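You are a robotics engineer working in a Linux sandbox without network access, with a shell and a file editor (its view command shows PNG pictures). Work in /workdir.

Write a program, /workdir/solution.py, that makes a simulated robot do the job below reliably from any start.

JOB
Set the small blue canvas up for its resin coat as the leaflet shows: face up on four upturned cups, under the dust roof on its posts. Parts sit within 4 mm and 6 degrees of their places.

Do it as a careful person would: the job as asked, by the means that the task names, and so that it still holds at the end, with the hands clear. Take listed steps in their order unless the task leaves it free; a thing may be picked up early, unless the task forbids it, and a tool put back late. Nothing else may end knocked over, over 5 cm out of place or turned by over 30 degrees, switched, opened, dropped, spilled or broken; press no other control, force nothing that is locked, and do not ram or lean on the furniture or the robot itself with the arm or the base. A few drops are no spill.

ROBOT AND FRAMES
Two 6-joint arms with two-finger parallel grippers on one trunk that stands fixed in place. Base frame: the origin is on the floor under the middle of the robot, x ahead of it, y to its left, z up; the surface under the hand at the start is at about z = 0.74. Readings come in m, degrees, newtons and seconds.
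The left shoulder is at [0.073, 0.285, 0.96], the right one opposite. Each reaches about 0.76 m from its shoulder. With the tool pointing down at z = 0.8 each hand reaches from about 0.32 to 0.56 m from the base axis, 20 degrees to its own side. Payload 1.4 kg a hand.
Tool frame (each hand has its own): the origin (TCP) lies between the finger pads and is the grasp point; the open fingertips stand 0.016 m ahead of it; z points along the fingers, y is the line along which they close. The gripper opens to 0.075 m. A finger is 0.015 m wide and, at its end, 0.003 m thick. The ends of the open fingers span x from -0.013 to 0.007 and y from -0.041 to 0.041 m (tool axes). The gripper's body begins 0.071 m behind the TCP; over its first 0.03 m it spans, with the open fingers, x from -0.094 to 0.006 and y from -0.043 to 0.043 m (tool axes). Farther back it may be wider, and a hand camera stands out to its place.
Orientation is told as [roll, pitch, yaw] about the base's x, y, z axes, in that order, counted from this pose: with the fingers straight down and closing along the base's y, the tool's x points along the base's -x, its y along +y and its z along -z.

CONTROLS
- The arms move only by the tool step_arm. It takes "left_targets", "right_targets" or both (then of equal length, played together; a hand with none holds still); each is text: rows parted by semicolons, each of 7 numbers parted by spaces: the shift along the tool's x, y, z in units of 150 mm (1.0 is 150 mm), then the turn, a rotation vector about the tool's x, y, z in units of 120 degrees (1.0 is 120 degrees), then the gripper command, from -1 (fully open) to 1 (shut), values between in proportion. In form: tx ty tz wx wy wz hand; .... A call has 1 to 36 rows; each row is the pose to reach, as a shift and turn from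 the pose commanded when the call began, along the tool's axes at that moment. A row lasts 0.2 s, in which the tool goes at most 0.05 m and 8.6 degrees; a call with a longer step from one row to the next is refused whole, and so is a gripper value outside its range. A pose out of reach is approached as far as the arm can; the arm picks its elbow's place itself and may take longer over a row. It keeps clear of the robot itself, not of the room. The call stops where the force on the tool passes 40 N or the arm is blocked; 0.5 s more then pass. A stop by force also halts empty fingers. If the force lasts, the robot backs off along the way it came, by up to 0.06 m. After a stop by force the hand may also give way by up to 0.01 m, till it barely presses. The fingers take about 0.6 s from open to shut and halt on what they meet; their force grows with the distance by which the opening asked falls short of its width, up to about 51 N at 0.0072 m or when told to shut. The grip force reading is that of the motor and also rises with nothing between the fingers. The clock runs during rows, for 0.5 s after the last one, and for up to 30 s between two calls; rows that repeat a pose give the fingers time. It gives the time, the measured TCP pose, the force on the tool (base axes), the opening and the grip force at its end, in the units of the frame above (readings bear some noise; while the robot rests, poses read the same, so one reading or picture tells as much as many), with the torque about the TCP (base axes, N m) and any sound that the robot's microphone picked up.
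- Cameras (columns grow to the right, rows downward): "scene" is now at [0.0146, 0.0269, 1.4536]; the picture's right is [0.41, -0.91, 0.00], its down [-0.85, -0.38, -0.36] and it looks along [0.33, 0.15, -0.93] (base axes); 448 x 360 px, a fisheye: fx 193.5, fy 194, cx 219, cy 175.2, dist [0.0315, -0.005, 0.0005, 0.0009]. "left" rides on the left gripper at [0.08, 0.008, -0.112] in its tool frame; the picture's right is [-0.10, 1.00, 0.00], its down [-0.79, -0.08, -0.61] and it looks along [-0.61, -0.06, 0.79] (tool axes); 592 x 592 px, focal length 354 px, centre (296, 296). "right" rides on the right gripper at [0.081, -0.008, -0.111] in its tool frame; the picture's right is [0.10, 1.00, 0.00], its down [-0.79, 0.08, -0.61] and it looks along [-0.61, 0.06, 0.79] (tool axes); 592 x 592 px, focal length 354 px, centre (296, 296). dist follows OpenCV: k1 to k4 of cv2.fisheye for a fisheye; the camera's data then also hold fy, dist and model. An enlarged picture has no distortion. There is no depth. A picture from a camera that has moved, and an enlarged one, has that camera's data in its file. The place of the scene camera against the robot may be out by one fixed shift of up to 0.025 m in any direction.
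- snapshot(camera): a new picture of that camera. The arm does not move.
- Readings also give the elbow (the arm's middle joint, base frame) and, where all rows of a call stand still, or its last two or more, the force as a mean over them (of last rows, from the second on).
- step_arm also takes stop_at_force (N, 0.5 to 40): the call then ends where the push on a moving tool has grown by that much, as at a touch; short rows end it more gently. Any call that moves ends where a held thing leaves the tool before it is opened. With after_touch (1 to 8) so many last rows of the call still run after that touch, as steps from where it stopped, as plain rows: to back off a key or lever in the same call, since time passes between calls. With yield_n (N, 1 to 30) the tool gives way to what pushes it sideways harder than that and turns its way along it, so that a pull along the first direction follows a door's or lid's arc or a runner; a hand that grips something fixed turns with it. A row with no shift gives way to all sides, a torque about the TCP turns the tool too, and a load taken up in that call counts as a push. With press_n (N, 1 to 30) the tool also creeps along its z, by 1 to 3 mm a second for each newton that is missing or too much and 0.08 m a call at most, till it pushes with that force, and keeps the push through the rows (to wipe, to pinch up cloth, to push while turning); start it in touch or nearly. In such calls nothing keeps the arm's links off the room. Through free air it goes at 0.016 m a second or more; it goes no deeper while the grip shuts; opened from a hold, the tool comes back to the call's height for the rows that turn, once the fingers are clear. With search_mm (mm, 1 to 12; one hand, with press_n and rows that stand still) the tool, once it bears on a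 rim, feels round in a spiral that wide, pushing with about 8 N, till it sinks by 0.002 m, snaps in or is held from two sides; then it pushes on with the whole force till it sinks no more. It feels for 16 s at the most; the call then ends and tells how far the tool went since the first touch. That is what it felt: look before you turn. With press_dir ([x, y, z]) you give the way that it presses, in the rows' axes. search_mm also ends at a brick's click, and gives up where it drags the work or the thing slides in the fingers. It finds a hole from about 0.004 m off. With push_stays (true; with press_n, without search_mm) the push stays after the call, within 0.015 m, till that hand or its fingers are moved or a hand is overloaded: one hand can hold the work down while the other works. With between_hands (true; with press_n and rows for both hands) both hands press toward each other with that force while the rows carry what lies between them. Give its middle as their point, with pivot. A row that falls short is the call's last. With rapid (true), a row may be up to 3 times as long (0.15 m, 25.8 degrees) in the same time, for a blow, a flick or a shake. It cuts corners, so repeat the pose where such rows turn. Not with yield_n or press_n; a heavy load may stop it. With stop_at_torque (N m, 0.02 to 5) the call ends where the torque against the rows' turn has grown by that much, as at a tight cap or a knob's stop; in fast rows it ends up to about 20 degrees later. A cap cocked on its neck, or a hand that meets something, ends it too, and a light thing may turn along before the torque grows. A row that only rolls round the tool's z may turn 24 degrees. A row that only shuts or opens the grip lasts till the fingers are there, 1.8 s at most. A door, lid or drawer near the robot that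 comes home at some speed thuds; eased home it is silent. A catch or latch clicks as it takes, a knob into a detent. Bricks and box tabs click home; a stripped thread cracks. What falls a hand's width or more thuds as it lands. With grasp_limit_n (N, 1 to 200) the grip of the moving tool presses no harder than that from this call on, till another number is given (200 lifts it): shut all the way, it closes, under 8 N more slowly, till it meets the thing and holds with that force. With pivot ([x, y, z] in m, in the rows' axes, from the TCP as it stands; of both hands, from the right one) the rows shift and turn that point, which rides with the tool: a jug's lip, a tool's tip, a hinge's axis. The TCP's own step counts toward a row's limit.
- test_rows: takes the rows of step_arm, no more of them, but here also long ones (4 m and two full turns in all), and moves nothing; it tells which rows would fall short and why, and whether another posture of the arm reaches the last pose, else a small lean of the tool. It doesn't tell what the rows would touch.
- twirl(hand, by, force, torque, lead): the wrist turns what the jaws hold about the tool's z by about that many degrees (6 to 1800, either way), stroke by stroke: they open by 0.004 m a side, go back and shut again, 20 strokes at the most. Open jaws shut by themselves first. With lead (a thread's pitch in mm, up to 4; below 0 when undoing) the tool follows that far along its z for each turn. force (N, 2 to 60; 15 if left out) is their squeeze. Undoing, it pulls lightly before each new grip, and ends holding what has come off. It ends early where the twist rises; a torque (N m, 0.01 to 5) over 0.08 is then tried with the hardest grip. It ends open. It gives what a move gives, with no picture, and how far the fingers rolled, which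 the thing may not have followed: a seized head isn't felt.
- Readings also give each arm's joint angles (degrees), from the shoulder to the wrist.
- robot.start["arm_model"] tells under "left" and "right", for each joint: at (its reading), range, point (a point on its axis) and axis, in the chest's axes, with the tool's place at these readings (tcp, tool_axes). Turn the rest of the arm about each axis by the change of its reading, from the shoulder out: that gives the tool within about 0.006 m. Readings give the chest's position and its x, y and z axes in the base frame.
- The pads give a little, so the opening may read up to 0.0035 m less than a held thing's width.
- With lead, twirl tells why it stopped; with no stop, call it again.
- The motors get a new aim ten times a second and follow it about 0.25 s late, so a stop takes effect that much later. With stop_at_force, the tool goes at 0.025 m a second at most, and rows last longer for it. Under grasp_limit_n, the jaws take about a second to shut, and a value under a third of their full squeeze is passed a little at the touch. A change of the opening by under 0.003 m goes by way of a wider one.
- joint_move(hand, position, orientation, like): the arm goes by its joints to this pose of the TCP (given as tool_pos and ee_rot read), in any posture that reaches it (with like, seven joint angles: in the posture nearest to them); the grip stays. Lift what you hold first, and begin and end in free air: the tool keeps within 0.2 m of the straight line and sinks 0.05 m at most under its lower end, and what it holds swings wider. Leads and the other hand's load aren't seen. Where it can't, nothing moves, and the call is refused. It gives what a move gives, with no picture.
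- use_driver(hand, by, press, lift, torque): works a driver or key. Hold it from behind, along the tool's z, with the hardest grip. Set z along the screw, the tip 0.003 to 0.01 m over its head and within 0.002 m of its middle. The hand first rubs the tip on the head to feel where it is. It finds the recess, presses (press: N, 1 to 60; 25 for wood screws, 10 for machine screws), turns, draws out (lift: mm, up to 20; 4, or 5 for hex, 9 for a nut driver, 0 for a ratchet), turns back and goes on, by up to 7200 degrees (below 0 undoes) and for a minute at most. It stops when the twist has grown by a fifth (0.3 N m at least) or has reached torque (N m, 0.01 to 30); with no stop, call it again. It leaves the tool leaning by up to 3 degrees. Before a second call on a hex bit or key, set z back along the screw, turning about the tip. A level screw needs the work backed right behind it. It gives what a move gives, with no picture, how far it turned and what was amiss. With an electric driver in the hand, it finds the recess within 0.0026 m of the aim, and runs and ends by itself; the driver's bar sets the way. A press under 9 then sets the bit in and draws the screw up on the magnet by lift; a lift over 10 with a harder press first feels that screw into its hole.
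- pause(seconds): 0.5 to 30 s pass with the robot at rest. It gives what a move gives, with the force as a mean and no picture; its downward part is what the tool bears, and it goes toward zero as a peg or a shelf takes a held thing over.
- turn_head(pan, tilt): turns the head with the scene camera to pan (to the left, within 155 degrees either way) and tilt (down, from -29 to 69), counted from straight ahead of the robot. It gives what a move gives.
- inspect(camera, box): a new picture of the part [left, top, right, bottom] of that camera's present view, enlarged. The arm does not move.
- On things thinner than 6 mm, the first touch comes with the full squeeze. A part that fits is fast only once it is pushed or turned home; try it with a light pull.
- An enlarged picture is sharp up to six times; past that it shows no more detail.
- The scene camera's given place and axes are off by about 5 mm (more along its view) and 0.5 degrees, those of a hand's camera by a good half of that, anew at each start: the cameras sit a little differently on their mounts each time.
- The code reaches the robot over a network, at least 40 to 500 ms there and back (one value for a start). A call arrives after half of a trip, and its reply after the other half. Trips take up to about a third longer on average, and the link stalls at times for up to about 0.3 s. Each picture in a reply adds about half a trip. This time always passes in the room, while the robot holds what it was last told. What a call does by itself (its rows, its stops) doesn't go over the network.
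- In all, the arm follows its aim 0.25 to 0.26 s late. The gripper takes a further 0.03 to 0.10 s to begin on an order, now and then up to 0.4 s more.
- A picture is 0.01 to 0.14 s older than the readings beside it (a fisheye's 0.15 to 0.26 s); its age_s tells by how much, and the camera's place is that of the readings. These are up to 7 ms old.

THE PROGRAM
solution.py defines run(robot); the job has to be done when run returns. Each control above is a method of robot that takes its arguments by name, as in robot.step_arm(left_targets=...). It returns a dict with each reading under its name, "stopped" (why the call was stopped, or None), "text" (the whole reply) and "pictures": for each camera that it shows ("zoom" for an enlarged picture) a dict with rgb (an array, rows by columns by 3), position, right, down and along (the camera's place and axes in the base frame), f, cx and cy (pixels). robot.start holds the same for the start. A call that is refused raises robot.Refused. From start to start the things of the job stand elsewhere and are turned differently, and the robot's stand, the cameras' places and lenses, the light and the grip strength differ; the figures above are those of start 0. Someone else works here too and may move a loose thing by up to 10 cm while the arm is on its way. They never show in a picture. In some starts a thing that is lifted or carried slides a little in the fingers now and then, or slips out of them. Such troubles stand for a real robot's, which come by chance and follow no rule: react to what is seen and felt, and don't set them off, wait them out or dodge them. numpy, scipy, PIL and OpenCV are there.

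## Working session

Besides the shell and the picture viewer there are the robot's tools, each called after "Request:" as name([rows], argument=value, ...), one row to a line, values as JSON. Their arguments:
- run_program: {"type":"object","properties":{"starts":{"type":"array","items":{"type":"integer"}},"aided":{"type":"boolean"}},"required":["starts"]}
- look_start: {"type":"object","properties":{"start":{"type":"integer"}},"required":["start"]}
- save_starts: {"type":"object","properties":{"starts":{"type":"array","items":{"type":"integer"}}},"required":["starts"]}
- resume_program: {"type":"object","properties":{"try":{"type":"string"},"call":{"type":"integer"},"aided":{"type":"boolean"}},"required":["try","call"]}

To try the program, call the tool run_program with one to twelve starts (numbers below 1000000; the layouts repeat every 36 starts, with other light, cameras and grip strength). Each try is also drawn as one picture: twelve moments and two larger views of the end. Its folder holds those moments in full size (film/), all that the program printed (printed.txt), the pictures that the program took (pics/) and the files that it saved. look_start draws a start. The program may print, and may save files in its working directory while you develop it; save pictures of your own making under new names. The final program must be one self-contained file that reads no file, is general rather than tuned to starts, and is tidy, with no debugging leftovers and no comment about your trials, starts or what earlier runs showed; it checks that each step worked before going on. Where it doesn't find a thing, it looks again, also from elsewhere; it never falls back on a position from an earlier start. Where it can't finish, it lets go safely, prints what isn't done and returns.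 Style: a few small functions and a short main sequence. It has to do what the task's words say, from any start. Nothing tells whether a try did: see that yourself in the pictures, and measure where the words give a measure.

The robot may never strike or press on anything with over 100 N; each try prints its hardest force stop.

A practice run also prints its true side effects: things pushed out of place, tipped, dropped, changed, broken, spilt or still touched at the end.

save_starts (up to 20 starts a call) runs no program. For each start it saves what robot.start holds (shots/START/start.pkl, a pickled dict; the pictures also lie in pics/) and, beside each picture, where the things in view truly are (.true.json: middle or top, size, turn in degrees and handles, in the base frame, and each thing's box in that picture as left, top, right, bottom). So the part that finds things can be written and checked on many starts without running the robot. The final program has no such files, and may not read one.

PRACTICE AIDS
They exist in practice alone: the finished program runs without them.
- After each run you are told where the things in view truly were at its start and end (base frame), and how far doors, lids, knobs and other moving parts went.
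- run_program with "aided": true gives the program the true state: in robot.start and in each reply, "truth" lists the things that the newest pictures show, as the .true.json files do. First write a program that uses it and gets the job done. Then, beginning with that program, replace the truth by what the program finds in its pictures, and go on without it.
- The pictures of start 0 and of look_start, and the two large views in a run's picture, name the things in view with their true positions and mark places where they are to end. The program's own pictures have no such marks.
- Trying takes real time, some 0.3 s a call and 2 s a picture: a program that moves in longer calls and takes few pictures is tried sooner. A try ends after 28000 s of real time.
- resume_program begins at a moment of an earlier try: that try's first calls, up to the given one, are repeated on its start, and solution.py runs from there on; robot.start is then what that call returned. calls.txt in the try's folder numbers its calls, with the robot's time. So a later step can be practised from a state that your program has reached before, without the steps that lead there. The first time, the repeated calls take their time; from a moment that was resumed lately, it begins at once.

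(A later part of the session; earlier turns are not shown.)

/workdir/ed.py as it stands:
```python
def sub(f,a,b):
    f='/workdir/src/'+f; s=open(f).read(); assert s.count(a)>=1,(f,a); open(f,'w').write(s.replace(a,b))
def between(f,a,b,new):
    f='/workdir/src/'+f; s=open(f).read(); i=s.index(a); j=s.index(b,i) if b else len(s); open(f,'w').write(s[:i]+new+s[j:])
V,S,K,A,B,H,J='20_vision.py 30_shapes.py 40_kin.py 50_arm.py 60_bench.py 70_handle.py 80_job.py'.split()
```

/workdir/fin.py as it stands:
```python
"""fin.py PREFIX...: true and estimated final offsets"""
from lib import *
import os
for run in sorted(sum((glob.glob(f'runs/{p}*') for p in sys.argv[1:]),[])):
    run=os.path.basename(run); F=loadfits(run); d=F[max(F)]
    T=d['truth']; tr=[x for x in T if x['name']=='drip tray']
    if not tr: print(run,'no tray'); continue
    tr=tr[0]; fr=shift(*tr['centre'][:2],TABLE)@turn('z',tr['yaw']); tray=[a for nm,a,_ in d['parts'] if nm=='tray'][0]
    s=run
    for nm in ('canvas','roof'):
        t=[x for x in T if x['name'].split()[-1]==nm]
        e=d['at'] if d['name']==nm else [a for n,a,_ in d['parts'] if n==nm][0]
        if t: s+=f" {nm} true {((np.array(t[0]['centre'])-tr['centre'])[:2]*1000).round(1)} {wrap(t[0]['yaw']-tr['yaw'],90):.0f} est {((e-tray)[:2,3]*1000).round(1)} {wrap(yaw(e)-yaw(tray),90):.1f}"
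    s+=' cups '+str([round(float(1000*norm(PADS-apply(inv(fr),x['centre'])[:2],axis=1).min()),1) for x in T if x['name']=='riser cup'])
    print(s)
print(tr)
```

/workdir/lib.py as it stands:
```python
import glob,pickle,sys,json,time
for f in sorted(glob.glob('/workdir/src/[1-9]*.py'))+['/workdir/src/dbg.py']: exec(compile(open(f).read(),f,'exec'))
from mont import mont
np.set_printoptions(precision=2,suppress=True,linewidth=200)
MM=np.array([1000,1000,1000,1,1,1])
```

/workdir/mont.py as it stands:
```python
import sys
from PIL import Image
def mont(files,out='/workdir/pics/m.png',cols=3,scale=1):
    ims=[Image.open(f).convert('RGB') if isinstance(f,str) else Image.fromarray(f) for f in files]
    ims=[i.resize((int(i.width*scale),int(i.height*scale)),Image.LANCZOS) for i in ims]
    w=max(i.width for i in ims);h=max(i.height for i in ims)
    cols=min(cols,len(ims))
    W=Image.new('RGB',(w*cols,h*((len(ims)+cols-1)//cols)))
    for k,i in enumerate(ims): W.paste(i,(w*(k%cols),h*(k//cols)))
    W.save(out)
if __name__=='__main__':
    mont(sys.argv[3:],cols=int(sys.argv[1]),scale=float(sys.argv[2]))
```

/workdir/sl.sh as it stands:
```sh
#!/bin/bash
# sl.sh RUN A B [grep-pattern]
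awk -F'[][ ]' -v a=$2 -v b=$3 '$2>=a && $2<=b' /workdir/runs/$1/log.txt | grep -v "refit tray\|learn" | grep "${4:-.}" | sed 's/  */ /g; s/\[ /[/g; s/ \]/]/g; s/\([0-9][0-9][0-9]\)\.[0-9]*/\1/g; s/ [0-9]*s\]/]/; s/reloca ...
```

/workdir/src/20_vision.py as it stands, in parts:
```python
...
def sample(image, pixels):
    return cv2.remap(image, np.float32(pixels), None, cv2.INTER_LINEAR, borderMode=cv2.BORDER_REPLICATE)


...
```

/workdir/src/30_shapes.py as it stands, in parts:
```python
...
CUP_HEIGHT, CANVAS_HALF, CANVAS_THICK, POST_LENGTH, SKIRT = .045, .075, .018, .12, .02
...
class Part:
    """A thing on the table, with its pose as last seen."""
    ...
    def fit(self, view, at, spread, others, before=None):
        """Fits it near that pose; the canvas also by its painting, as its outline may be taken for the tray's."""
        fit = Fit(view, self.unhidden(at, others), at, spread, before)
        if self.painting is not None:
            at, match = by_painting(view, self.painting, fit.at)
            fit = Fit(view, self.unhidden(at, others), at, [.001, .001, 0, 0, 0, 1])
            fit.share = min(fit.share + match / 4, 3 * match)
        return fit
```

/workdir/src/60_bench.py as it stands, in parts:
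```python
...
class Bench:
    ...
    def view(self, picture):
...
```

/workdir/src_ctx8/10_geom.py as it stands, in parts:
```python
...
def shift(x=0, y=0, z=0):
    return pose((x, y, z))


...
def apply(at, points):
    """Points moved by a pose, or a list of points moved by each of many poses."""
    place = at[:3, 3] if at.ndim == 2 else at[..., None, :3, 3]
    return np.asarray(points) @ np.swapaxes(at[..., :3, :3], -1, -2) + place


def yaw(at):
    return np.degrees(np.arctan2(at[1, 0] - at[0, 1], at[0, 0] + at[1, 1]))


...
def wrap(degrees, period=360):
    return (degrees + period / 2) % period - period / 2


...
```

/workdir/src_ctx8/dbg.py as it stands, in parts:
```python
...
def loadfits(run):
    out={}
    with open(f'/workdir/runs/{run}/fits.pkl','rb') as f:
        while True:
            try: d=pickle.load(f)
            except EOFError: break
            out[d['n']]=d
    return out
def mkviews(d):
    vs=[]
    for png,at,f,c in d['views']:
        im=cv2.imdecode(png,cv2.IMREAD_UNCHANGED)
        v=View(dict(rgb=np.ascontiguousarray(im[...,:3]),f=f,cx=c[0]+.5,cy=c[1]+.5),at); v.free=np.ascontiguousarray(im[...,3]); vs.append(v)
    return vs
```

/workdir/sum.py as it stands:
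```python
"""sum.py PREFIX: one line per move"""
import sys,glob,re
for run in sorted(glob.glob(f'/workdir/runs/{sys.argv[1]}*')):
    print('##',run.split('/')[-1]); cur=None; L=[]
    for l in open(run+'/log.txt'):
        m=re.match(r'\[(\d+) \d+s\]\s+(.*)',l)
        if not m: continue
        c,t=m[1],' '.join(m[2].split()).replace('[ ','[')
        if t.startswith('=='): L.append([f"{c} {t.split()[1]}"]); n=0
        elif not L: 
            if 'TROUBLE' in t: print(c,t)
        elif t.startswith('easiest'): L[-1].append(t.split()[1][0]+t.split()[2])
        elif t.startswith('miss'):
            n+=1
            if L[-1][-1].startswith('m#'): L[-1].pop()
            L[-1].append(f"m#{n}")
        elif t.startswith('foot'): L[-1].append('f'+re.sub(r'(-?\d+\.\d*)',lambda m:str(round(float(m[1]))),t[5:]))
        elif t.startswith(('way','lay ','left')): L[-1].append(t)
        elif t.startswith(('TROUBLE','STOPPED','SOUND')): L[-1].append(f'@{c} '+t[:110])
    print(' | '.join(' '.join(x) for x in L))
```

View /workdir/pics/m.png

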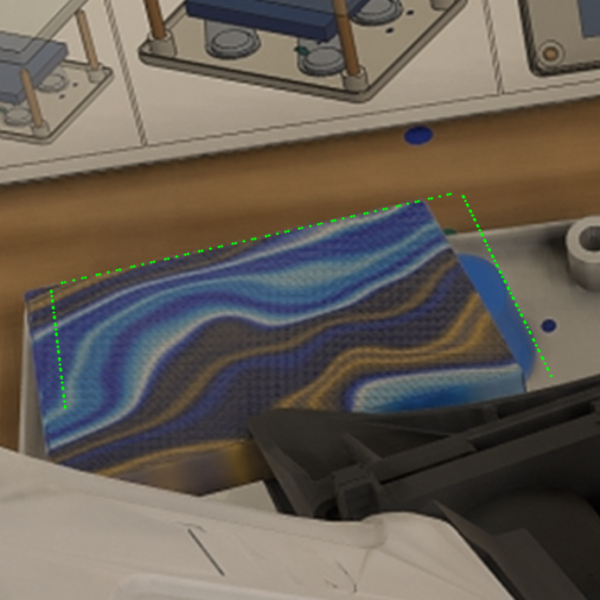

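```bash
cd /workdir && cat > p4.py <<'E'
from lib import *
import lib
F=loadfits('038_start43')
for lo,hi in [(1,15),(5,25),(7,31)]:
    def face_of(view, at, half):
        x, y = np.mgrid[-half:half + 1, -half:half + 1] / 1000
        pixels = view.pixels(apply(at, np.stack([x, y, 0 * x + CANVAS_THICK], -1)))
        tone = sample(view.tone, pixels)
        return (cv2.blur(tone,(lo,lo)) - cv2.blur(tone, (hi, hi))) * sample(view.free, pixels)[..., None]
    lib.face_of=face_of; P=None
    for n,d in F.items():
        t=[x for x in d['truth'] if x['name']=='drip tray']
        if t: tr=t[0]
        if d['name']!='canvas': continue
        v=mkviews(d)[0]
        t=[x for x in d['truth'] if x['name'].endswith('blue canvas')]
        if P is None: P=face_of(v,d['at'],70)
        if n not in (100,104,108): continue
        tray=[a for nm,a,_ in d['parts'] if nm=='tray'][0]
        err=lambda at:(1000*(apply(at,[0,0,.009])-apply(tray,[0,0,.013])-np.array(t[0]['centre'])+tr['centre'])).round().astype(int)
        part=Part('canvas',d['at']); part.painting=P; others=[Part(nm,a) for nm,a,me in d['parts'] if nm!='canvas']
        print(lo,n,[f"{err(f.at)} {f.share:.2f} {wrap(yaw(f.at)-t[0]['yaw'],90):.0f}" for z in (0,-.008,-.016) for f in [part.fit(v,d['guess']@shift(z=z),d['spread']*([2,1,2,1,3,1] if z else 1),others)]])
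E
python3 p4.py; ./sl.sh 038_start43 158 186 | grep -v "fit" | cut -c1-150
```

```text
1 100 ['[-4 -1  6] 0.33 -3', '[ 2  2 -4] 0.38 -0', '[  0   3 -11] 0.26 -9']
1 104 ['[-1 -4  5] 0.34 -3', '[ 7  0 -6] 0.39 -3', '[ 16   5 -20] 0.37 -4']
1 108 ['[-2 -3  5] 0.41 -2', '[ 7  0 -7] 0.52 -2', '[  9   2 -15] 0.30 -0']
5 100 ['[-5 -1  7] 0.36 -3', '[ 3  2 -4] 0.40 -1', '[  7   4 -14] 0.27 -10']
5 104 ['[-2 -4  6] 0.37 -3', '[ 7  0 -6] 0.42 -3', '[ 13   5 -18] 0.43 -3']
5 108 ['[-3 -3  6] 0.46 -2', '[ 7  0 -7] 0.55 -2', '[ 12   2 -16] 0.37 0']
7 100 ['[-6 -2  7] 0.35 -2', '[ 1  2 -3] 0.46 -0', '[  7   4 -14] 0.28 -10']
7 104 ['[-4 -4  6] 0.38 -3', '[ 5  0 -5] 0.42 -3', '[ 12   5 -18] 0.45 -3']
7 108 ['[-4 -3  6] 0.47 -2', '[ 5  0 -6] 0.48 -2', '[  8   2 -15] 0.34 -0']
[158] == canvas [506 -163 775] yaw 14.6 lean 0.0 -> [450 87.2 789] yaw 88.9 lean 0.0
[158] easiest left 13.4
[158] way -75 14 slant 20
[159] pick_by_edge/travel l n33 [471 -73.1 835] lag [-0.7 2.6 -0.2] q [-43 51 123 -66 -10 -98] w 74.5 g 0.0 F [-0.7, 3.0, 2.4]
[161] pick_by_edge/glide l n16 [471 -74.8 809] lag [-0.7 0.9 -0.3] q [-44 57 121 -70 -10 -98] w 74.5 g 0.0 F [-0.6, 0.0, 0.3]
[162] pick_by_edge/glide l n18 [491 -103 801] lag [-0.6 0.3 -1.1] q [-45 61 111 -64 -9 -98] w 74.5 g 0.1 F [-1.1, 0.2, -0.1]
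[163] pick_by_edge/glide l n24 [489 -101 811] lag [-1.8 -0.9 -1.7] q [-44 60 112 -65 -10 -98] w 15.4 g 13.5 F [1.1, -0.6, -2.3]
[164] take/grip l n8 [489 -101 811] lag [-1.5 -0.6 -2.] q [-44 60 112 -65 -10 -98] w 15.1 g 16.4 F [0.5, -1.1, -1.8]
[165] step/glide l n17 [485 -96.9 841] lag [-6.2 3.5 -17.5] q [-45 51 116 -56 -9 -98] w 15.1 g 16.5 F [-2.0, 1.7, -0.4]
[165] lay -1 22
[166] hover/travel l n18 [382 90.8 875] lag [-1.3 2.2 -13.7] q [-58 30 122 5 66 -39] w 15.5 g 16.7 F [-0.1, -1.8, -2.6]
[167] step/glide l n11 [383 87.4 881] lag [-0.6 -1.2 -7.6] q [-59 30 122 5 66 -39] w 15.6 g 16.7 F [0.4, -2.6, -1.3]
[169] TROUBLE the canvas has slid in the fingers
[171] withdraw/glide l n12 [384 89.2 915] lag [0.2 0. -9.] q [-58 25 120 13 67 -39] w 15.6 g 16.5 F [0.6, -5.1, -2.1]
[171] == canvas [435 88.8 880] yaw 11.5 lean 25.2 -> [450 87.2 789] yaw 88.9 lean 0.0
[171] lay -1 26
[172] hover/travel l n7 [397 98.5 888] lag [-2.2 -2.1 -5.2] q [-54 21 135 -17 54 -58] w 15.7 g 17.5 F [-0.5, -2.5, -1.2]
[173] step/glide l n11 [397 100 886] lag [-1.8 0.2 -6.6] q [-54 21 136 -18 53 -58] w 15.5 g 16.8 F [-0.3, 0.0, -0.9]
[176] align/glide l n22 [399 95.9 866] lag [-2.9 1.7 -8.1] q [-54 27 135 -24 55 -57] w 15.5 g 16.5 F [0.1, 0.6, -1.1]
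[178] miss [-0.1 1.7 -2.] [-0.2 -0.2 -0.6]
[179] lay/glide l n12 [400 94.1 858] lag [-2.1 1. -5.5] q [-54 29 136 -28 54 -58] w 15.5 g 16.4 F [-1.0, 0.6, -1.7]
[180] lay/glide l n30 [396 95.7 806] lag [-0.3 0.7 -0.4] q [-55 41 135 -38 55 -57] w 74.9 g 0.1 F [-0.9, 0.7, -0.1]
[181] lay/glide l n13 [364 91. 819] lag [-1.2 0.1 -1.2] q [-60 35 138 -30 58 -51] w 74.9 g 0.0 F [0.0, -0.1, 0.2]
[182] park/travel l n29 [132 554 1006] lag [-1.8 -0.3 -0.6] q [75 -2 100 74 1 -1] w 74.9 g 0.1 F [-1.6, -2.7, -3.0]
```

```bash
cd /workdir && python3 - <<'E'
import sys; sys.path.insert(0,'/workdir')
from ed import *
sub(S,'fit.share = min(fit.share + match / 4, 3 * match)','fit.share += match / 3')
E
./build.sh src/dev.py
```

```text
(no output)
```

Request:
run_program(starts=[79,113,114,116,118,121,122,123], aided=true)

```text
start 79: the program ran to its end; ended at 946 s after 447 calls; force stops 0; side effects: none; picture: runs/043_start79/film.png
truly, at the start (base frame, m): drip tray middle [0.43, 0.093, 0.753], turned -91.0 degrees; riser cup middle [0.281, -0.153, 0.762], turned -103.0 degrees; riser cup middle [0.315, -0.379, 0.762], turned -173.0 degrees; riser cup middle [0.273, -0.262, 0.762], turned -160.0 degrees; riser cup middle [0.348, -0.247, 0.762], turned -179.0 degrees; small blue canvas middle [0.486, -0.157, 0.784], turned -76.0 degrees; roof post middle [0.448, -0.337, 0.804], turned -76.0 degrees; roof post middle [0.491, -0.326, 0.804], turned -76.0 degrees; roof post middle [0.534, -0.315, 0.804], turned -76.0 degrees; roof post middle [0.576, -0.304, 0.804], turned -76.0 degrees; dust roof middle [0.425, 0.351, 0.766], turned -175.0 degrees; yellow t-shirt middle [0.443, -0.581, 0.766], its own corners (two of the hem, then the upper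 outer ends) [[0.461, -0.589, 0.741], [0.427, -0.531, 0.741], [0.405, -0.494, 0.745], [0.509, -0.654, 0.741]], the middle of its top edge [0.442, -0.466, 0.741], 24% lying open; canvas block middle [0.486, -0.157, 0.757], turned -76.0 degrees; post holder middle [0.512, -0.321, 0.753], turned -76.0 degrees
truly, at the end (base frame, m): drip tray middle [0.431, 0.092, 0.753], turned -91.0 degrees; riser cup middle [0.382, 0.145, 0.766], turned -72.0 degrees; riser cup middle [0.478, 0.041, 0.766], turned -91.0 degrees; riser cup middle [0.38, 0.043, 0.766], turned -167.0 degrees; riser cup middle [0.48, 0.142, 0.766], turned 179.0 degrees; small blue canvas middle [0.433, 0.093, 0.798], turned -1.0 degrees; roof post middle [0.517, 0.196, 0.804], turned -19.0 degrees; roof post middle [0.348, 0.199, 0.804], turned -14.0 degrees; roof post middle [0.514, -0.014, 0.804], turned -44.0 degrees; roof post middle [0.344, -0.011, 0.804], turned -32.0 degrees; dust roof middle [0.431, 0.092, 0.87], turned 89.0 degrees; yellow t-shirt middle [0.443, -0.581, 0.766], its own corners (two of the hem, then the upper outer ends) [[0.461, -0.589, 0.741], [0.427, -0.531, 0.741], [0.405, -0.494, 0.745], [0.509, -0.654, 0.741]], the middle of its top edge [0.442, -0.466, 0.741], 24% lying open; red tape gun middle [0.445, 0.589, 0.769], turned 10.0 degrees
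truly, parts that move: brown carton right bottom flap turns from 90 (shut) to 0 (open) degrees: -0 at the start, -0 to -0 on the way, -0 at the end; brown carton back bottom flap turns from 90 (shut) to 0 (open) degrees: 0 at the start, 0 to 0 on the way, 0 at the end
Trouble: a post does not enter its socket
The canvas lies on its cups under the roof.

start 113: the program ran to its end; ended at 767 s after 431 calls; force stops 0; side effects: none; picture: runs/043_start113/film.png
truly, at the start (base frame, m): drip tray middle [0.485, -0.047, 0.753], turned -96.0 degrees; riser cup middle [0.329, -0.258, 0.762], turned -167.0 degrees; riser cup middle [0.314, -0.384, 0.762], turned 129.0 degrees; riser cup middle [0.417, -0.367, 0.762], turned -6.0 degrees; riser cup middle [0.411, -0.274, 0.762], turned 176.0 degrees; small blue canvas middle [0.559, -0.309, 0.784], turned -92.0 degrees; roof post middle [0.615, -0.437, 0.804], turned -87.0 degrees; dust roof middle [0.445, 0.219, 0.766], turned -178.0 degrees; canvas block middle [0.559, -0.309, 0.757], turned -92.0 degrees; post holder middle [0.549, -0.441, 0.753], turned -87.0 degrees
truly, at the end (base frame, m): drip tray middle [0.485, -0.048, 0.753], turned -96.0 degrees; riser cup middle [0.441, 0.007, 0.766], turned -144.0 degrees; riser cup middle [0.431, -0.092, 0.766], turned 177.0 degrees; small blue canvas middle [0.485, -0.047, 0.798], turned -96.0 degrees; roof post middle [0.581, 0.048, 0.804], turned -46.0 degrees; roof post middle [0.411, 0.065, 0.804], turned -19.0 degrees; roof post middle [0.559, -0.161, 0.804], turned -54.0 degrees; roof post middle [0.389, -0.143, 0.804], turned -48.0 degrees; dust roof middle [0.484, -0.048, 0.87], turned 84.0 degrees; brown carton back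 bottom flap middle [0.372, 0.765, 0.751], turned to 0.0 degrees (shut 90.0, open 0.0)
truly, parts that move: brown carton back bottom flap turns from 90 (shut) to 0 (open) degrees: 0 at the start, 0 to 0 on the way, 0 at the end; brown carton right bottom flap turns from 90 (shut) to 0 (open) degrees: -0 at the start, -0 to -0 on the way, -0 at the end
The canvas lies on its cups under the roof.

start 114: the program ran to its end; ended at 842 s after 484 calls; force stops 0; side effects: none; picture: runs/043_start114/film.png
truly, at the start (base frame, m): drip tray middle [0.507, -0.016, 0.753], turned 90.0 degrees; riser cup middle [0.343, -0.385, 0.762], turned 150.0 degrees; riser cup middle [0.356, -0.273, 0.762], turned -87.0 degrees; riser cup middle [0.335, -0.151, 0.762], turned -80.0 degrees; small blue canvas middle [0.556, -0.245, 0.784], turned -90.0 degrees; roof post middle [0.47, -0.367, 0.804], turned -95.0 degrees; roof post middle [0.514, -0.372, 0.804], turned -95.0 degrees; roof post middle [0.558, -0.376, 0.804], turned -95.0 degrees; roof post middle [0.601, -0.38, 0.804], turned -95.0 degrees; dust roof middle [0.478, 0.296, 0.766], turned -82.0 degrees; yellow t-shirt middle [0.493, -0.631, 0.766], its own corners (two of the hem, then the upper outer ends) [[0.511, -0.639, 0.741], [0.477, -0.581, 0.741], [0.455, -0.544, 0.745], [0.559, -0.704, 0.741]], the middle of its top edge [0.492, -0.516, 0.741], 24% lying open; post holder middle [0.536, -0.374, 0.753], turned -95.0 degrees; canvas block middle [0.556, -0.245, 0.757], turned -90.0 degrees
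truly, at the end (base frame, m): drip tray middle [0.508, -0.016, 0.753], turned 90.0 degrees; riser cup middle [0.459, 0.033, 0.766], turned -150.0 degrees; riser cup middle [0.458, -0.067, 0.766], turned -64.0 degrees; small blue canvas middle [0.508, -0.016, 0.798], turned -89.0 degrees; roof post middle [0.593, 0.089, 0.804], turned -37.0 degrees; roof post middle [0.594, -0.121, 0.804], turned -72.0 degrees; roof post middle [0.423, 0.089, 0.804], turned -42.0 degrees; roof post middle [0.424, -0.121, 0.804], turned -66.0 degrees; dust roof middle [0.508, -0.016, 0.87], turned -90.0 degrees; yellow t-shirt middle [0.493, -0.631, 0.766], its own corners (two of the hem, then the upper outer ends) [[0.511, -0.639, 0.741], [0.477, -0.581, 0.741], [0.455, -0.544, 0.745], [0.559, -0.704, 0.741]], the middle of its top edge [0.492, -0.516, 0.741], 24% lying open; brown carton back bottom flap middle [0.372, 0.815, 0.751], turned to 0.0 degrees (shut 90.0, open 0.0); red tape gun middle [0.495, 0.539, 0.769], turned 10.0 degrees
truly, parts that move: brown carton back bottom flap turns from 90 (shut) to 0 (open) degrees: 0 at the start, 0 to 0 on the way, 0 at the end; brown carton right bottom flap turns from 90 (shut) to 0 (open) degrees: -0 at the start, -0 to -0 on the way, -0 at the end
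The canvas lies on its cups under the roof.

start 116: the program ran to its end; ended at 964 s after 470 calls; force stops 0; side effects: none; picture: runs/043_start116/film.png
truly, at the start (base frame, m): drip tray middle [0.473, -0.119, 0.753], turned 88.0 degrees; riser cup middle [0.715, -0.324, 0.762], turned 6.0 degrees; riser cup middle [0.359, -0.294, 0.762], turned 95.0 degrees; riser cup middle [0.331, -0.403, 0.762], turned -4.0 degrees; riser cup middle [0.405, -0.405, 0.762], turned 99.0 degrees; small blue canvas middle [0.544, -0.353, 0.784], turned -86.0 degrees; roof post middle [0.556, -0.485, 0.804], turned -94.0 degrees; roof post middle [0.6, -0.488, 0.804], turned -94.0 degrees; roof post middle [0.643, -0.492, 0.804], turned -94.0 degrees; dust roof middle [0.449, 0.187, 0.766], turned -170.0 degrees; canvas block middle [0.544, -0.353, 0.757], turned -86.0 degrees; post holder middle [0.578, -0.487, 0.753], turned -94.0 degrees
truly, at the end (base frame, m): drip tray middle [0.473, -0.119, 0.753], turned 88.0 degrees; riser cup middle [0.423, -0.166, 0.766], turned 116.0 degrees; riser cup middle [0.426, -0.067, 0.766], turned 54.0 degrees; small blue canvas middle [0.474, -0.119, 0.798], turned -2.0 degrees; roof post middle [0.562, -0.017, 0.804], turned -63.0 degrees; roof post middle [0.554, -0.227, 0.804], turned -57.0 degrees; roof post middle [0.392, -0.011, 0.804], turned -27.0 degrees; roof post middle [0.384, -0.22, 0.804], turned -51.0 degrees; dust roof middle [0.475, -0.118, 0.87], turned 88.0 degrees; brown carton back bottom flap middle [0.372, 0.715, 0.751], turned to 0.0 degrees (shut 90.0, open 0.0)
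truly, parts that move: brown carton back bottom flap turns from 90 (shut) to 0 (open) degrees: 0 at the start, 0 to 0 on the way, 0 at the end; brown carton right bottom flap turns from 90 (shut) to 0 (open) degrees: -0 at the start, -0 to -0 on the way, -0 at the end; brown carton right wall turns from 90 (shut) to 0 (open) degrees: 2 at the start, 2 to 2 on the way, 2 at the end
Trouble: a post does not enter its socket
The canvas lies on its cups under the roof.

start 118: the program ran to its end; ended at 735 s after 409 calls; force stops 0; side effects: none; picture: runs/043_start118/film.png
truly, at the start (base frame, m): drip tray middle [0.484, -0.026, 0.753], turned -84.0 degrees; riser cup middle [0.318, -0.146, 0.762], turned 162.0 degrees; riser cup middle [0.366, -0.322, 0.762], turned -110.0 degrees; riser cup middle [0.318, -0.406, 0.762], turned 78.0 degrees; riser cup middle [0.452, -0.263, 0.762], turned -66.0 degrees; small blue canvas middle [0.583, -0.266, 0.784], turned -92.0 degrees; roof post middle [0.46, -0.383, 0.804], turned -90.0 degrees; roof post middle [0.504, -0.383, 0.804], turned -90.0 degrees; roof post middle [0.548, -0.383, 0.804], turned -90.0 degrees; roof post middle [0.592, -0.383, 0.804], turned -90.0 degrees; dust roof middle [0.483, 0.263, 0.766], turned 166.0 degrees; yellow t-shirt middle [0.493, -0.631, 0.766], its own corners (two of the hem, then the upper outer ends) [[0.511, -0.639, 0.741], [0.477, -0.581, 0.741], [0.455, -0.544, 0.745], [0.559, -0.704, 0.741]], the middle of its top edge [0.492, -0.516, 0.741], 24% lying open; post holder middle [0.526, -0.383, 0.753], turned -90.0 degrees
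truly, at the end (base frame, m): drip tray middle [0.485, -0.024, 0.753], turned -84.0 degrees; riser cup middle [0.431, 0.019, 0.766], turned -62.0 degrees; riser cup middle [0.442, -0.079, 0.766], turned 132.0 degrees; small blue canvas middle [0.485, -0.025, 0.798], turned -83.0 degrees; roof post middle [0.558, 0.09, 0.804], turned -42.0 degrees; roof post middle [0.581, -0.119, 0.804], turned -59.0 degrees; roof post middle [0.389, 0.071, 0.804], turned -29.0 degrees; roof post middle [0.412, -0.138, 0.804], turned -59.0 degrees; dust roof middle [0.488, -0.024, 0.87], turned 97.0 degrees; yellow t-shirt middle [0.493, -0.631, 0.766], its own corners (two of the hem, then the upper outer ends) [[0.511, -0.639, 0.741], [0.477, -0.581, 0.741], [0.455, -0.544, 0.745], [0.559, -0.704, 0.741]], the middle of its top edge [0.492, -0.516, 0.741], 24% lying open; brown carton back bottom flap middle [0.372, 0.815, 0.751], turned to 0.0 degrees (shut 90.0, open 0.0)
truly, parts that move: brown carton right bottom flap turns from 90 (shut) to 0 (open) degrees: -0 at the start, -0 to -0 on the way, -0 at the end; brown carton back bottom flap turns from 90 (shut) to 0 (open) degrees: 0 at the start, 0 to 0 on the way, 0 at the end
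The canvas lies on its cups under the roof.

start 121: the program ran to its end; ended at 852 s after 436 calls; force stops 0; side effects: none; picture: runs/043_start121/film.png
truly, at the start (base frame, m): drip tray middle [0.398, 0.061, 0.753], turned -90.0 degrees; riser cup middle [0.281, -0.121, 0.762], turned -21.0 degrees; riser cup middle [0.355, -0.24, 0.762], turned 0.0 degrees; riser cup middle [0.294, -0.336, 0.762], turned 9.0 degrees; riser cup middle [0.388, -0.158, 0.762], turned 51.0 degrees; small blue canvas middle [0.517, -0.204, 0.784], turned -90.0 degrees; roof post middle [0.416, -0.337, 0.804], turned -93.0 degrees; roof post middle [0.46, -0.339, 0.804], turned -93.0 degrees; roof post middle [0.504, -0.342, 0.804], turned -93.0 degrees; roof post middle [0.548, -0.344, 0.804], turned -93.0 degrees; dust roof middle [0.436, 0.33, 0.766], turned -90.0 degrees; yellow t-shirt middle [0.443, -0.581, 0.766], its own corners (two of the hem, then the upper outer ends) [[0.461, -0.589, 0.741], [0.427, -0.531, 0.741], [0.405, -0.494, 0.745], [0.509, -0.654, 0.741]], the middle of its top edge [0.442, -0.466, 0.741], 24% lying open; canvas block middle [0.517, -0.204, 0.757], turned -90.0 degrees; post holder middle [0.482, -0.341, 0.753], turned -93.0 degrees; coating leaflet middle [0.698, 0.101, 0.873], turned -90.0 degrees
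truly, at the end (base frame, m): drip tray middle [0.399, 0.061, 0.753], turned -90.0 degrees; riser cup middle [0.349, 0.11, 0.766], turned 47.0 degrees; riser cup middle [0.348, 0.01, 0.766], turned 74.0 degrees; small blue canvas middle [0.398, 0.061, 0.798], turned 180.0 degrees; roof post middle [0.484, 0.165, 0.804], turned -19.0 degrees; roof post middle [0.314, 0.166, 0.804], turned -30.0 degrees; roof post middle [0.483, -0.045, 0.804], turned -61.0 degrees; roof post middle [0.313, -0.044, 0.804], turned -42.0 degrees; dust roof middle [0.399, 0.06, 0.87], turned -90.0 degrees; yellow t-shirt middle [0.443, -0.581, 0.766], its own corners (two of the hem, then the upper outer ends) [[0.461, -0.589, 0.741], [0.427, -0.531, 0.741], [0.405, -0.494, 0.745], [0.509, -0.654, 0.741]], the middle of its top edge [0.442, -0.466, 0.741], 24% lying open; red tape gun middle [0.445, 0.589, 0.769], turned 10.0 degrees
truly, parts that move: brown carton right bottom flap turns from 90 (shut) to 0 (open) degrees: -0 at the start, -0 to -0 on the way, -0 at the end; brown carton back bottom flap turns from 90 (shut) to 0 (open) degrees: 0 at the start, 0 to 0 on the way, 0 at the end
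The canvas lies on its cups under the roof.

start 122: the program ran to its end; ended at 782 s after 443 calls; force stops 0; side effects: none; picture: runs/043_start122/film.png
truly, at the start (base frame, m): drip tray middle [0.482, -0.048, 0.753], turned -89.0 degrees; riser cup middle [0.324, -0.199, 0.762], turned -177.0 degrees; riser cup middle [0.404, -0.256, 0.762], turned -112.0 degrees; riser cup middle [0.359, -0.368, 0.762], turned 47.0 degrees; small blue canvas middle [0.542, -0.28, 0.784], turned -85.0 degrees; roof post middle [0.512, -0.407, 0.804], turned -93.0 degrees; roof post middle [0.556, -0.409, 0.804], turned -93.0 degrees; roof post middle [0.6, -0.411, 0.804], turned -93.0 degrees; roof post middle [0.644, -0.414, 0.804], turned -93.0 degrees; dust roof middle [0.475, 0.231, 0.766], turned -94.0 degrees; yellow t-shirt middle [0.493, -0.681, 0.766], its own corners (two of the hem, then the upper outer ends) [[0.511, -0.689, 0.741], [0.477, -0.631, 0.741], [0.455, -0.594, 0.745], [0.559, -0.754, 0.741]], the middle of its top edge [0.492, -0.566, 0.741], 24% lying open; post holder middle [0.578, -0.41, 0.753], turned -93.0 degrees; canvas block middle [0.542, -0.28, 0.757], turned -85.0 degrees; coating leaflet middle [0.712, 0.031, 0.873], turned -92.0 degrees
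truly, at the end (base frame, m): drip tray middle [0.457, -0.034, 0.753], turned -89.0 degrees; riser cup middle [0.408, -0.084, 0.766], turned -169.0 degrees; riser cup middle [0.406, 0.016, 0.766], turned 102.0 degrees; small blue canvas middle [0.456, -0.035, 0.798], turned -89.0 degrees; roof post middle [0.54, 0.073, 0.804], turned -16.0 degrees; roof post middle [0.543, -0.137, 0.804], turned -58.0 degrees; roof post middle [0.37, 0.07, 0.804], turned -29.0 degrees; roof post middle [0.374, -0.14, 0.804], turned -52.0 degrees; dust roof middle [0.456, -0.033, 0.87], turned -89.0 degrees; brown carton back bottom flap middle [0.372, 0.765, 0.751], turned to 0.0 degrees (shut 90.0, open 0.0)
truly, parts that move: brown carton back bottom flap turns from 90 (shut) to 0 (open) degrees: 0 at the start, 0 to 0 on the way, 0 at the end; brown carton right bottom flap turns from 90 (shut) to 0 (open) degrees: -0 at the start, -0 to -0 on the way, -0 at the end
Trouble: the tray has been moved
The canvas lies on its cups under the roof.

start 123: the program ran to its end; ended at 779 s after 444 calls; force stops 0; side effects: none; picture: runs/043_start123/film.png
truly, at the start (base frame, m): drip tray middle [0.452, 0.055, 0.753], turned -89.0 degrees; riser cup middle [0.286, -0.122, 0.762], turned -143.0 degrees; riser cup middle [0.348, -0.231, 0.762], turned -94.0 degrees; riser cup middle [0.306, -0.33, 0.762], turned 172.0 degrees; riser cup middle [0.385, -0.12, 0.762], turned -179.0 degrees; small blue canvas middle [0.524, -0.217, 0.784], turned -88.0 degrees; roof post middle [0.415, -0.344, 0.804], turned -90.0 degrees; roof post middle [0.459, -0.345, 0.804], turned -90.0 degrees; roof post middle [0.503, -0.345, 0.804], turned -90.0 degrees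; roof post middle [0.547, -0.345, 0.804], turned -90.0 degrees; dust roof middle [0.441, 0.33, 0.766], turned -89.0 degrees; yellow t-shirt middle [0.443, -0.581, 0.766], its own corners (two of the hem, then the upper outer ends) [[0.461, -0.589, 0.741], [0.427, -0.531, 0.741], [0.405, -0.494, 0.745], [0.509, -0.654, 0.741]], the middle of its top edge [0.442, -0.466, 0.741], 24% lying open; post holder middle [0.481, -0.345, 0.753], turned -90.0 degrees; canvas block middle [0.524, -0.217, 0.757], turned -88.0 degrees; coating leaflet middle [0.681, 0.122, 0.873], turned -89.0 degrees
truly, at the end (base frame, m): drip tray middle [0.451, 0.054, 0.753], turned -89.0 degrees; riser cup middle [0.4, 0.103, 0.766], turned -112.0 degrees; riser cup middle [0.402, 0.002, 0.766], turned -121.0 degrees; small blue canvas middle [0.45, 0.054, 0.798], turned -180.0 degrees; roof post middle [0.534, 0.161, 0.804], turned -14.0 degrees; roof post middle [0.364, 0.158, 0.804], turned -29.0 degrees; roof post middle [0.537, -0.049, 0.804], turned -52.0 degrees; roof post middle [0.367, -0.052, 0.804], turned -46.0 degrees; dust roof middle [0.452, 0.055, 0.87], turned -89.0 degrees; yellow t-shirt middle [0.443, -0.581, 0.766], its own corners (two of the hem, then the upper outer ends) [[0.461, -0.589, 0.741], [0.427, -0.531, 0.741], [0.405, -0.494, 0.745], [0.509, -0.654, 0.741]], the middle of its top edge [0.442, -0.466, 0.741], 24% lying open; red tape gun middle [0.445, 0.589, 0.769], turned 10.0 degrees
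truly, parts that move: brown carton right bottom flap turns from 90 (shut) to 0 (open) degrees: -0 at the start, -0 to -0 on the way, -0 at the end
The canvas lies on its cups under the roof.
```

```bash
cd /workdir && python3 sum.py 043 | sed -E 's/ f\[-?[01] -?[01] -[0-9]+ ?\]//g; s/[0-9]+ (cup|post) [rl][0-9.]+ m#[123] \|//g' | cut -c1-700; python3 fin.py 043 | head -8; grep -c SLID runs/043*/log.txt; cp -r src src_ctx8b
```

```text
## 043_start113
    160 canvas r10.4 way -2 22 slant -15 lay -6 16 m#1 | 186 canvas l0.3 left 5.3 2.8 left 3.0 1.7 left 1.9 0.7 left 0.4 0.5 |  254 post l3.4 m#2 f[3 -2 -5] f[4 -2 -25] |    399 roof l3.5 m#3
## 043_start114
    169 canvas r9.1 way 0 20 slant -10 lay 0 12 m#2 | 198 canvas r0.3 left 6.3 2.1 left 3.8 1.9 left 1.0 1.0 left -0.7 -0.7 | 220 canvas r0.8 left 4.7 1.8 left 3.2 -0.0 |  280 post l3.3 m#6 f[2 0 -22] | 335 post r2.9 m#1 f[2 0 -23] |   449 roof l2.8 m#4
## 043_start116
    157 canvas r10.0 way 4 22 slant 0 lay 88 16 m#1 | 183 canvas r0.7 left 4.8 3.9 left 1.7 1.1 left 0.0 -0.5 | 203 canvas r0.2 left 7.5 1.9 left 4.7 1.9 left 1.7 1.9 left 0.9 0.8 left -0.3 -0.7 | 227 post r3.6 m#2 f[6 0 0] @249 TROUBLE a post does not enter its socket | 251 post m#2 |  329 post r3.1 m#4 | 377 post r4.0 m#6 | 432 roof l4.4 m#5
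## 043_start118
    160 canvas r8.8 way -2 18 slant -15 lay 7 16 m#1 |      377 roof l2.6 m#3
## 043_start121
    157 canvas l7.2 way 0 8 slant -5 lay -90 18 m#1 | 183 canvas l0.9 left 5.5 6.0 left -0.4 0.1 |    313 post r2.2 m#6 |  404 roof l1.3 m#3
## 043_start122
31 TROUBLE the tray has been moved
    175 canvas r11.0 way 5 22 slant -15 lay 1 18 m#2 | 204 canvas r0.4 left 6.0 3.9 left 1.9 1.0 left 1.4 0.3 |      411 roof l2.4 m#3
## 043_start123
    163 canvas l6.9 way 1 8 slant -5 lay -89 16 m#1 | 189 canvas l0.8 left 6.0 4.2 left 0.8 -1.1 |  249 post l2.1 m#4 |    412 roof l1.6 m#3
## 043_start79
    161 canvas l13.6 way -75 14 slant 20 lay -1 22 m#5 |   280 post r3.3 m#2 f[5 3 0 ] @302 TROUBLE a post does not enter its socket | 304 post m#2 |   415 roof l1.6 m#3
043_start113 canvas true [0. 1.] 0 est [-0.5  0.8] -0.2 roof true [-1.  0.] 0 est [-0.7  0.1] 0.3 cups [0.5, 1.1, 1.2]
043_start114 canvas true [0. 0.] 1 est [-0.4 -0.2] 0.6 roof true [0. 0.] 0 est [-0.   0.8] 0.1 cups [1.4, 1.0, 1.4]
043_start116 canvas true [1. 0.] 0 est [ 0.2 -0.1] 0.1 roof true [2. 1.] 0 est [1.8 0.5] -0.1 cups [1.5, 2.1, 1.3, 1.1]
043_start118 canvas true [ 0. -1.] 1 est [-0.5 -0.8] 0.8 roof true [3. 0.] 1 est [ 2.6 -0. ] 0.3 cups [1.8, 1.5]
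043_start121 canvas true [-1.  0.] 0 est [-1.5  0.2] 0.1 roof true [ 0. -1.] 0 est [-0.8 -1. ] 0.2 cups [2.2, 1.0, 1.4]
043_start122 canvas true [-1. -1.] 0 est [-0.9 -1.6] 0.0 roof true [-1.  1.] 0 est [-0.   0.7] -0.2 cups [0.9, 1.1, 0.9]
043_start123 canvas true [-1.  0.] -1 est [-0.5  0.2] -0.3 roof true [1. 1.] 0 est [1.4 0.6] 0.2 cups [0.2, 1.4, 1.1]
043_start79 canvas true [2. 1.] 0 est [1.8 0.5] -0.1 roof true [0. 0.] 0 est [ 0.3 -0.8] 0.2 cups [2.1, 2.1, 0.2, 2.1]
runs/043_start113/log.txt:2
runs/043_start114/log.txt:5
runs/043_start116/log.txt:1
runs/043_start118/log.txt:2
runs/043_start121/log.txt:0
runs/043_start122/log.txt:0
runs/043_start123/log.txt:0
runs/043_start79/log.txt:9
```

```bash
cd /workdir && cat build.sh && wc -l src/*.py && grep -n "log(" src/[1-9]*.py && cat src/dev.py
```

```text
#!/bin/bash
# build.sh [extra files appended]
cd /workdir; cat src/[1-9]*.py "$@" > solution.py; python3 -m py_compile solution.py
   71 src/10_geom.py
  163 src/20_vision.py
  221 src/30_shapes.py
   65 src/40_kin.py
  257 src/50_arm.py
  220 src/60_bench.py
  377 src/70_handle.py
  125 src/80_job.py
   30 src/base0.py
   47 src/dbg.py
  100 src/dev.py
   19 src/kin0.py
   16 src/mot0.py
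   20 src/t_all.py
   22 src/t_cal.py
   16 src/t_cup.py
   20 src/t_dith.py
   11 src/t_post.py
   17 src/x1.py
   19 src/x2.py
    7 src/x3.py
 1843 total
src/20_vision.py:14:        r, g, b = cv2.split(np.log(self.smooth + 12))
src/70_handle.py:30:    log('   easiest', how[0].side, round(_, 1))
src/70_handle.py:160:    log('   way', round(yaw(way[0])), way[1], 'slant', round(np.degrees(np.arctan2(grasp[1, 2], grasp[0, 2]))))
src/70_handle.py:257:        log('   miss', miss * 1000, to_vector(inv(part.at) @ target)[3:])
src/70_handle.py:299:    log('sunk to', brief(part.at))
src/70_handle.py:317:        log('   foot', (post.at - mouth)[:3, 3] * 1000)
src/70_handle.py:326:    log('   lay', round(yaw(way[0])), way[1])
src/70_handle.py:361:    log('   push', along, round(way * 1000), 'tool z', end[:3, 2], 'x', end[:3, 0])
src/70_handle.py:372:        log('   left', round(left * 1000, 1), round(way * 1000, 1))


# ======== development logging (not part of the final program)
import pickle, sys, os, time, traceback
np.set_printoptions(precision=1, suppress=True, linewidth=200)
MM = np.array([1000, 1000, 1000, 1, 1, 1])
_log = open('log.txt', 'w'); _S = dict(n=0, call=0, truth=[], bench=None)
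def log(*a):
    b = _S['bench']
    print(f"[{_S['call']} {b.now['time_s'] if b else 0:.0f}s]", *a, file=_log, flush=True)
def brief(at): return f"{(at[:3,3]*1000).round(1)} yaw {yaw(at):.1f} lean {lean(at):.1f}"
def _err(part, at, t):
    b = _S['bench']; tr = [x for x in _S['truth'] if x['name'] == 'drip tray']
    if tr: _S['tray'] = tr[0]
    if not b.all('tray') or 'tray' not in _S or not t['size']: return ''
    return 1000 * (apply(at, [0, 0, t['size'][2] / 2]) - apply(b.the('tray').at, [0, 0, .013]) - t['centre'] + _S['tray']['centre'])
_fit0 = Fit.__init__
def _fit(self, view, shape, guess, spread, before=None):
    _fit0(self, view, shape, guess, spread, before); views = [view]
    fr = sys._getframe(1); names = []; part = None
    while fr and len(names) < 4:
        names += [fr.f_code.co_name] * (fr.f_code.co_name not in ('fit', '<genexpr>', 'fit_held', '<listcomp>')); part = part or fr.f_locals.get('part'); fr = fr.f_back
    if 'seek' in names or (names[0] == 'find_held' and 'holds' in sys._getframe(3 + (sys._getframe(3).f_code.co_name == '<listcomp>')).f_locals): return
    if names[0] == 'update' and (self.hidden or (self.share > .5 and apart(self.at, guess) < .002)): return
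    _S['n'] += 1; nm = getattr(part, 'name', '')
    t = [x for x in _S['truth'] if nm and x['name'].split()[-1] == nm]
    t = min(t, key=lambda x: norm(np.array(x['centre'][:2]) - self.at[:2, 3])) if t else None
    log(f"  fit{_S['n']} {names[1]}/{names[0]} {nm} sh {self.share:.2f} n {self.count} {brief(self.at)} d {((self.at-guess)[:3,3]*1000).round(1)}",
        f"T {[round(c*1000) for c in t['centre']]} {t['yaw']} {t['tilt']} E {_err(part, self.at, t)}" if t else '')
    ims = []
    for v in views:
        e = shape((inv(self.at) @ v.at)[:3, 3])
        if not len(e): continue
        px = v.pixels(apply(self.at, e[:, :3])); ok = sample(v.free, px[None])[0] > 0
        img = np.ascontiguousarray(v.rgb, np.uint8).copy()
        cv2.drawContours(img, cv2.findContours(v.free, cv2.RETR_LIST, cv2.CHAIN_APPROX_SIMPLE)[0], -1, (255, 255, 0), 1)
        for p in px[ok]: cv2.circle(img, (int(p[0] * 16), int(p[1] * 16)), 12, (255, 0, 0), -1, cv2.LINE_AA, 4)
        ims.append(np.pad(img, ((0, max(0, 592 - img.shape[0])), (0, 0), (0, 0)))[:592])
    if ims: cv2.imwrite(f"fit{_S['n']:03d}.jpg", np.hstack(ims)[..., ::-1], [cv2.IMWRITE_JPEG_QUALITY, 90])
    b = _S['bench']
    with open('fits.pkl', 'ab') as f:
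        pickle.dump(dict(n=_S['n'], name=nm, by=names, guess=guess, spread=spread, at=self.at, share=self.share, truth=_S['truth'],
                     parts=[(p.name, p.at, p is part) for p in b.parts] if b else [],
                     views=[(cv2.imencode('.png', np.dstack([np.uint8(v.rgb), v.free]))[1], v.at, v.f, v.centre) for v in views]), f)
Fit.__init__ = _fit
_call0 = Bench.call
def _call(self, control, **k):
    _S['bench'] = self; _S['call'] += 1
    r = _call0(self, control, **k)
    if r.get('truth') and r.get('pictures'): _S['truth'] = r['truth']
    if hasattr(self, 'arms') and self.parts:
        with open('states.pkl', 'ab') as f:
            pickle.dump((_S['call'], dict(head=self.head, fisheye={**self.fisheye, 'rgb': None},
                parts=[{k: v for k, v in vars(p).items() if k not in ('edges', 'body', 'period', 'warmth')} for p in self.parts],
                arms={s: {**{k: v for k, v in vars(a).items() if k not in ('bench', 'lens')}, 'held': self.parts.index(a.held) if a.held else None} for s, a in self.arms.items()})), f)
    if r.get('stopped'): log('STOPPED', control, r['stopped'])
    snd = [l for l in r['text'].splitlines() if 'sound' in l.lower() or 'heard' in l.lower()]
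    if snd: log('SOUND', snd)
    return r
Bench.call = _call
def _trouble(self, *a):
    Exception.__init__(self, *a); log('TROUBLE', *a)
Trouble.__init__ = _trouble
_learn0 = Arm.learn
def _learn(self, s):
    _learn0(self, s); log('  learn', self.side, 'err', self.error * ([1] * 6 + [1000] * 3))
Arm.learn = _learn
_play0 = Arm.play
def _play(self, path, *a, **k):
    try: _play0(self, path, *a, **k)
    finally:
        n = self.bench.now; t = self.tool(); c = self.frames(self.aim)[-1]
        log(f" {sys._getframe(2).f_code.co_name}/{sys._getframe(1).f_code.co_name} {self.side[0]} n{len(path)}", t[:3, 3] * 1000, 'lag', (t - c)[:3, 3] * 1000, 'q', self.joints().round(0).astype(int),
            f"w {self.width()*1000:.1f} g {n[self.side+'_finger_force']} F", n[self.side + '_force'])
Arm.play = _play
_move0 = move
def move(bench, part, *a):
    log('==', part.name, brief(part.at), '->', brief(bench.goal(part)))
    return _move0(bench, part, *a)
_survey0 = Bench.survey
def _survey(self, *a):
    _survey0(self, *a); pickle.dump(_S['truth'], open('truth0.pkl', 'wb'))
Bench.survey = _survey
def restore(robot):
    import base64
    st = pickle.loads(base64.b64decode(STATE)); b = Bench.__new__(Bench); b.robot = robot; b.now = robot.pause(seconds=.5); _S['call'] = CALL0 + 1
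    b.head, b.fisheye, b.parts, b.arms = st['head'], {**st['fisheye'], 'rgb': np.zeros((360, 448, 3))}, [], {}
    LENS = {s: robot.snapshot(camera=s)['pictures'][s] for s in ('left', 'right', 'scene')}; robot.start['pictures'] = LENS; _S['call'] += 3
    for d in st['parts']:
        b.parts.append(Part(d['name'])); vars(b.parts[-1]).update(d)
    for s, d in st['arms'].items():
        a = b.arms[s] = Arm.__new__(Arm); vars(a).update(d); a.bench = b; a.lens = LENS[s]; a.held = None if d['held'] is None else b.parts[d['held']]
    _S['bench'] = b
    return b, [p for name in STEPS for p in sorted(b.all(name), key=lambda p: -apart(b.goal(p), links('right', np.zeros(6))[0]))]

_held0 = find_held
def find_held(arm, *a):
    f = _held0(arm, *a); d = to_vector(inv(arm.tool() @ arm.taken) @ f.at) * MM
    if norm(d[:3]) > 6 or norm(d[3:]) > 5: log(f"   SLID {arm.held.name} sh {f.share:.2f} n {f.count} stray {f.stray:.0f}", brief(f.at), d)
    return f
```

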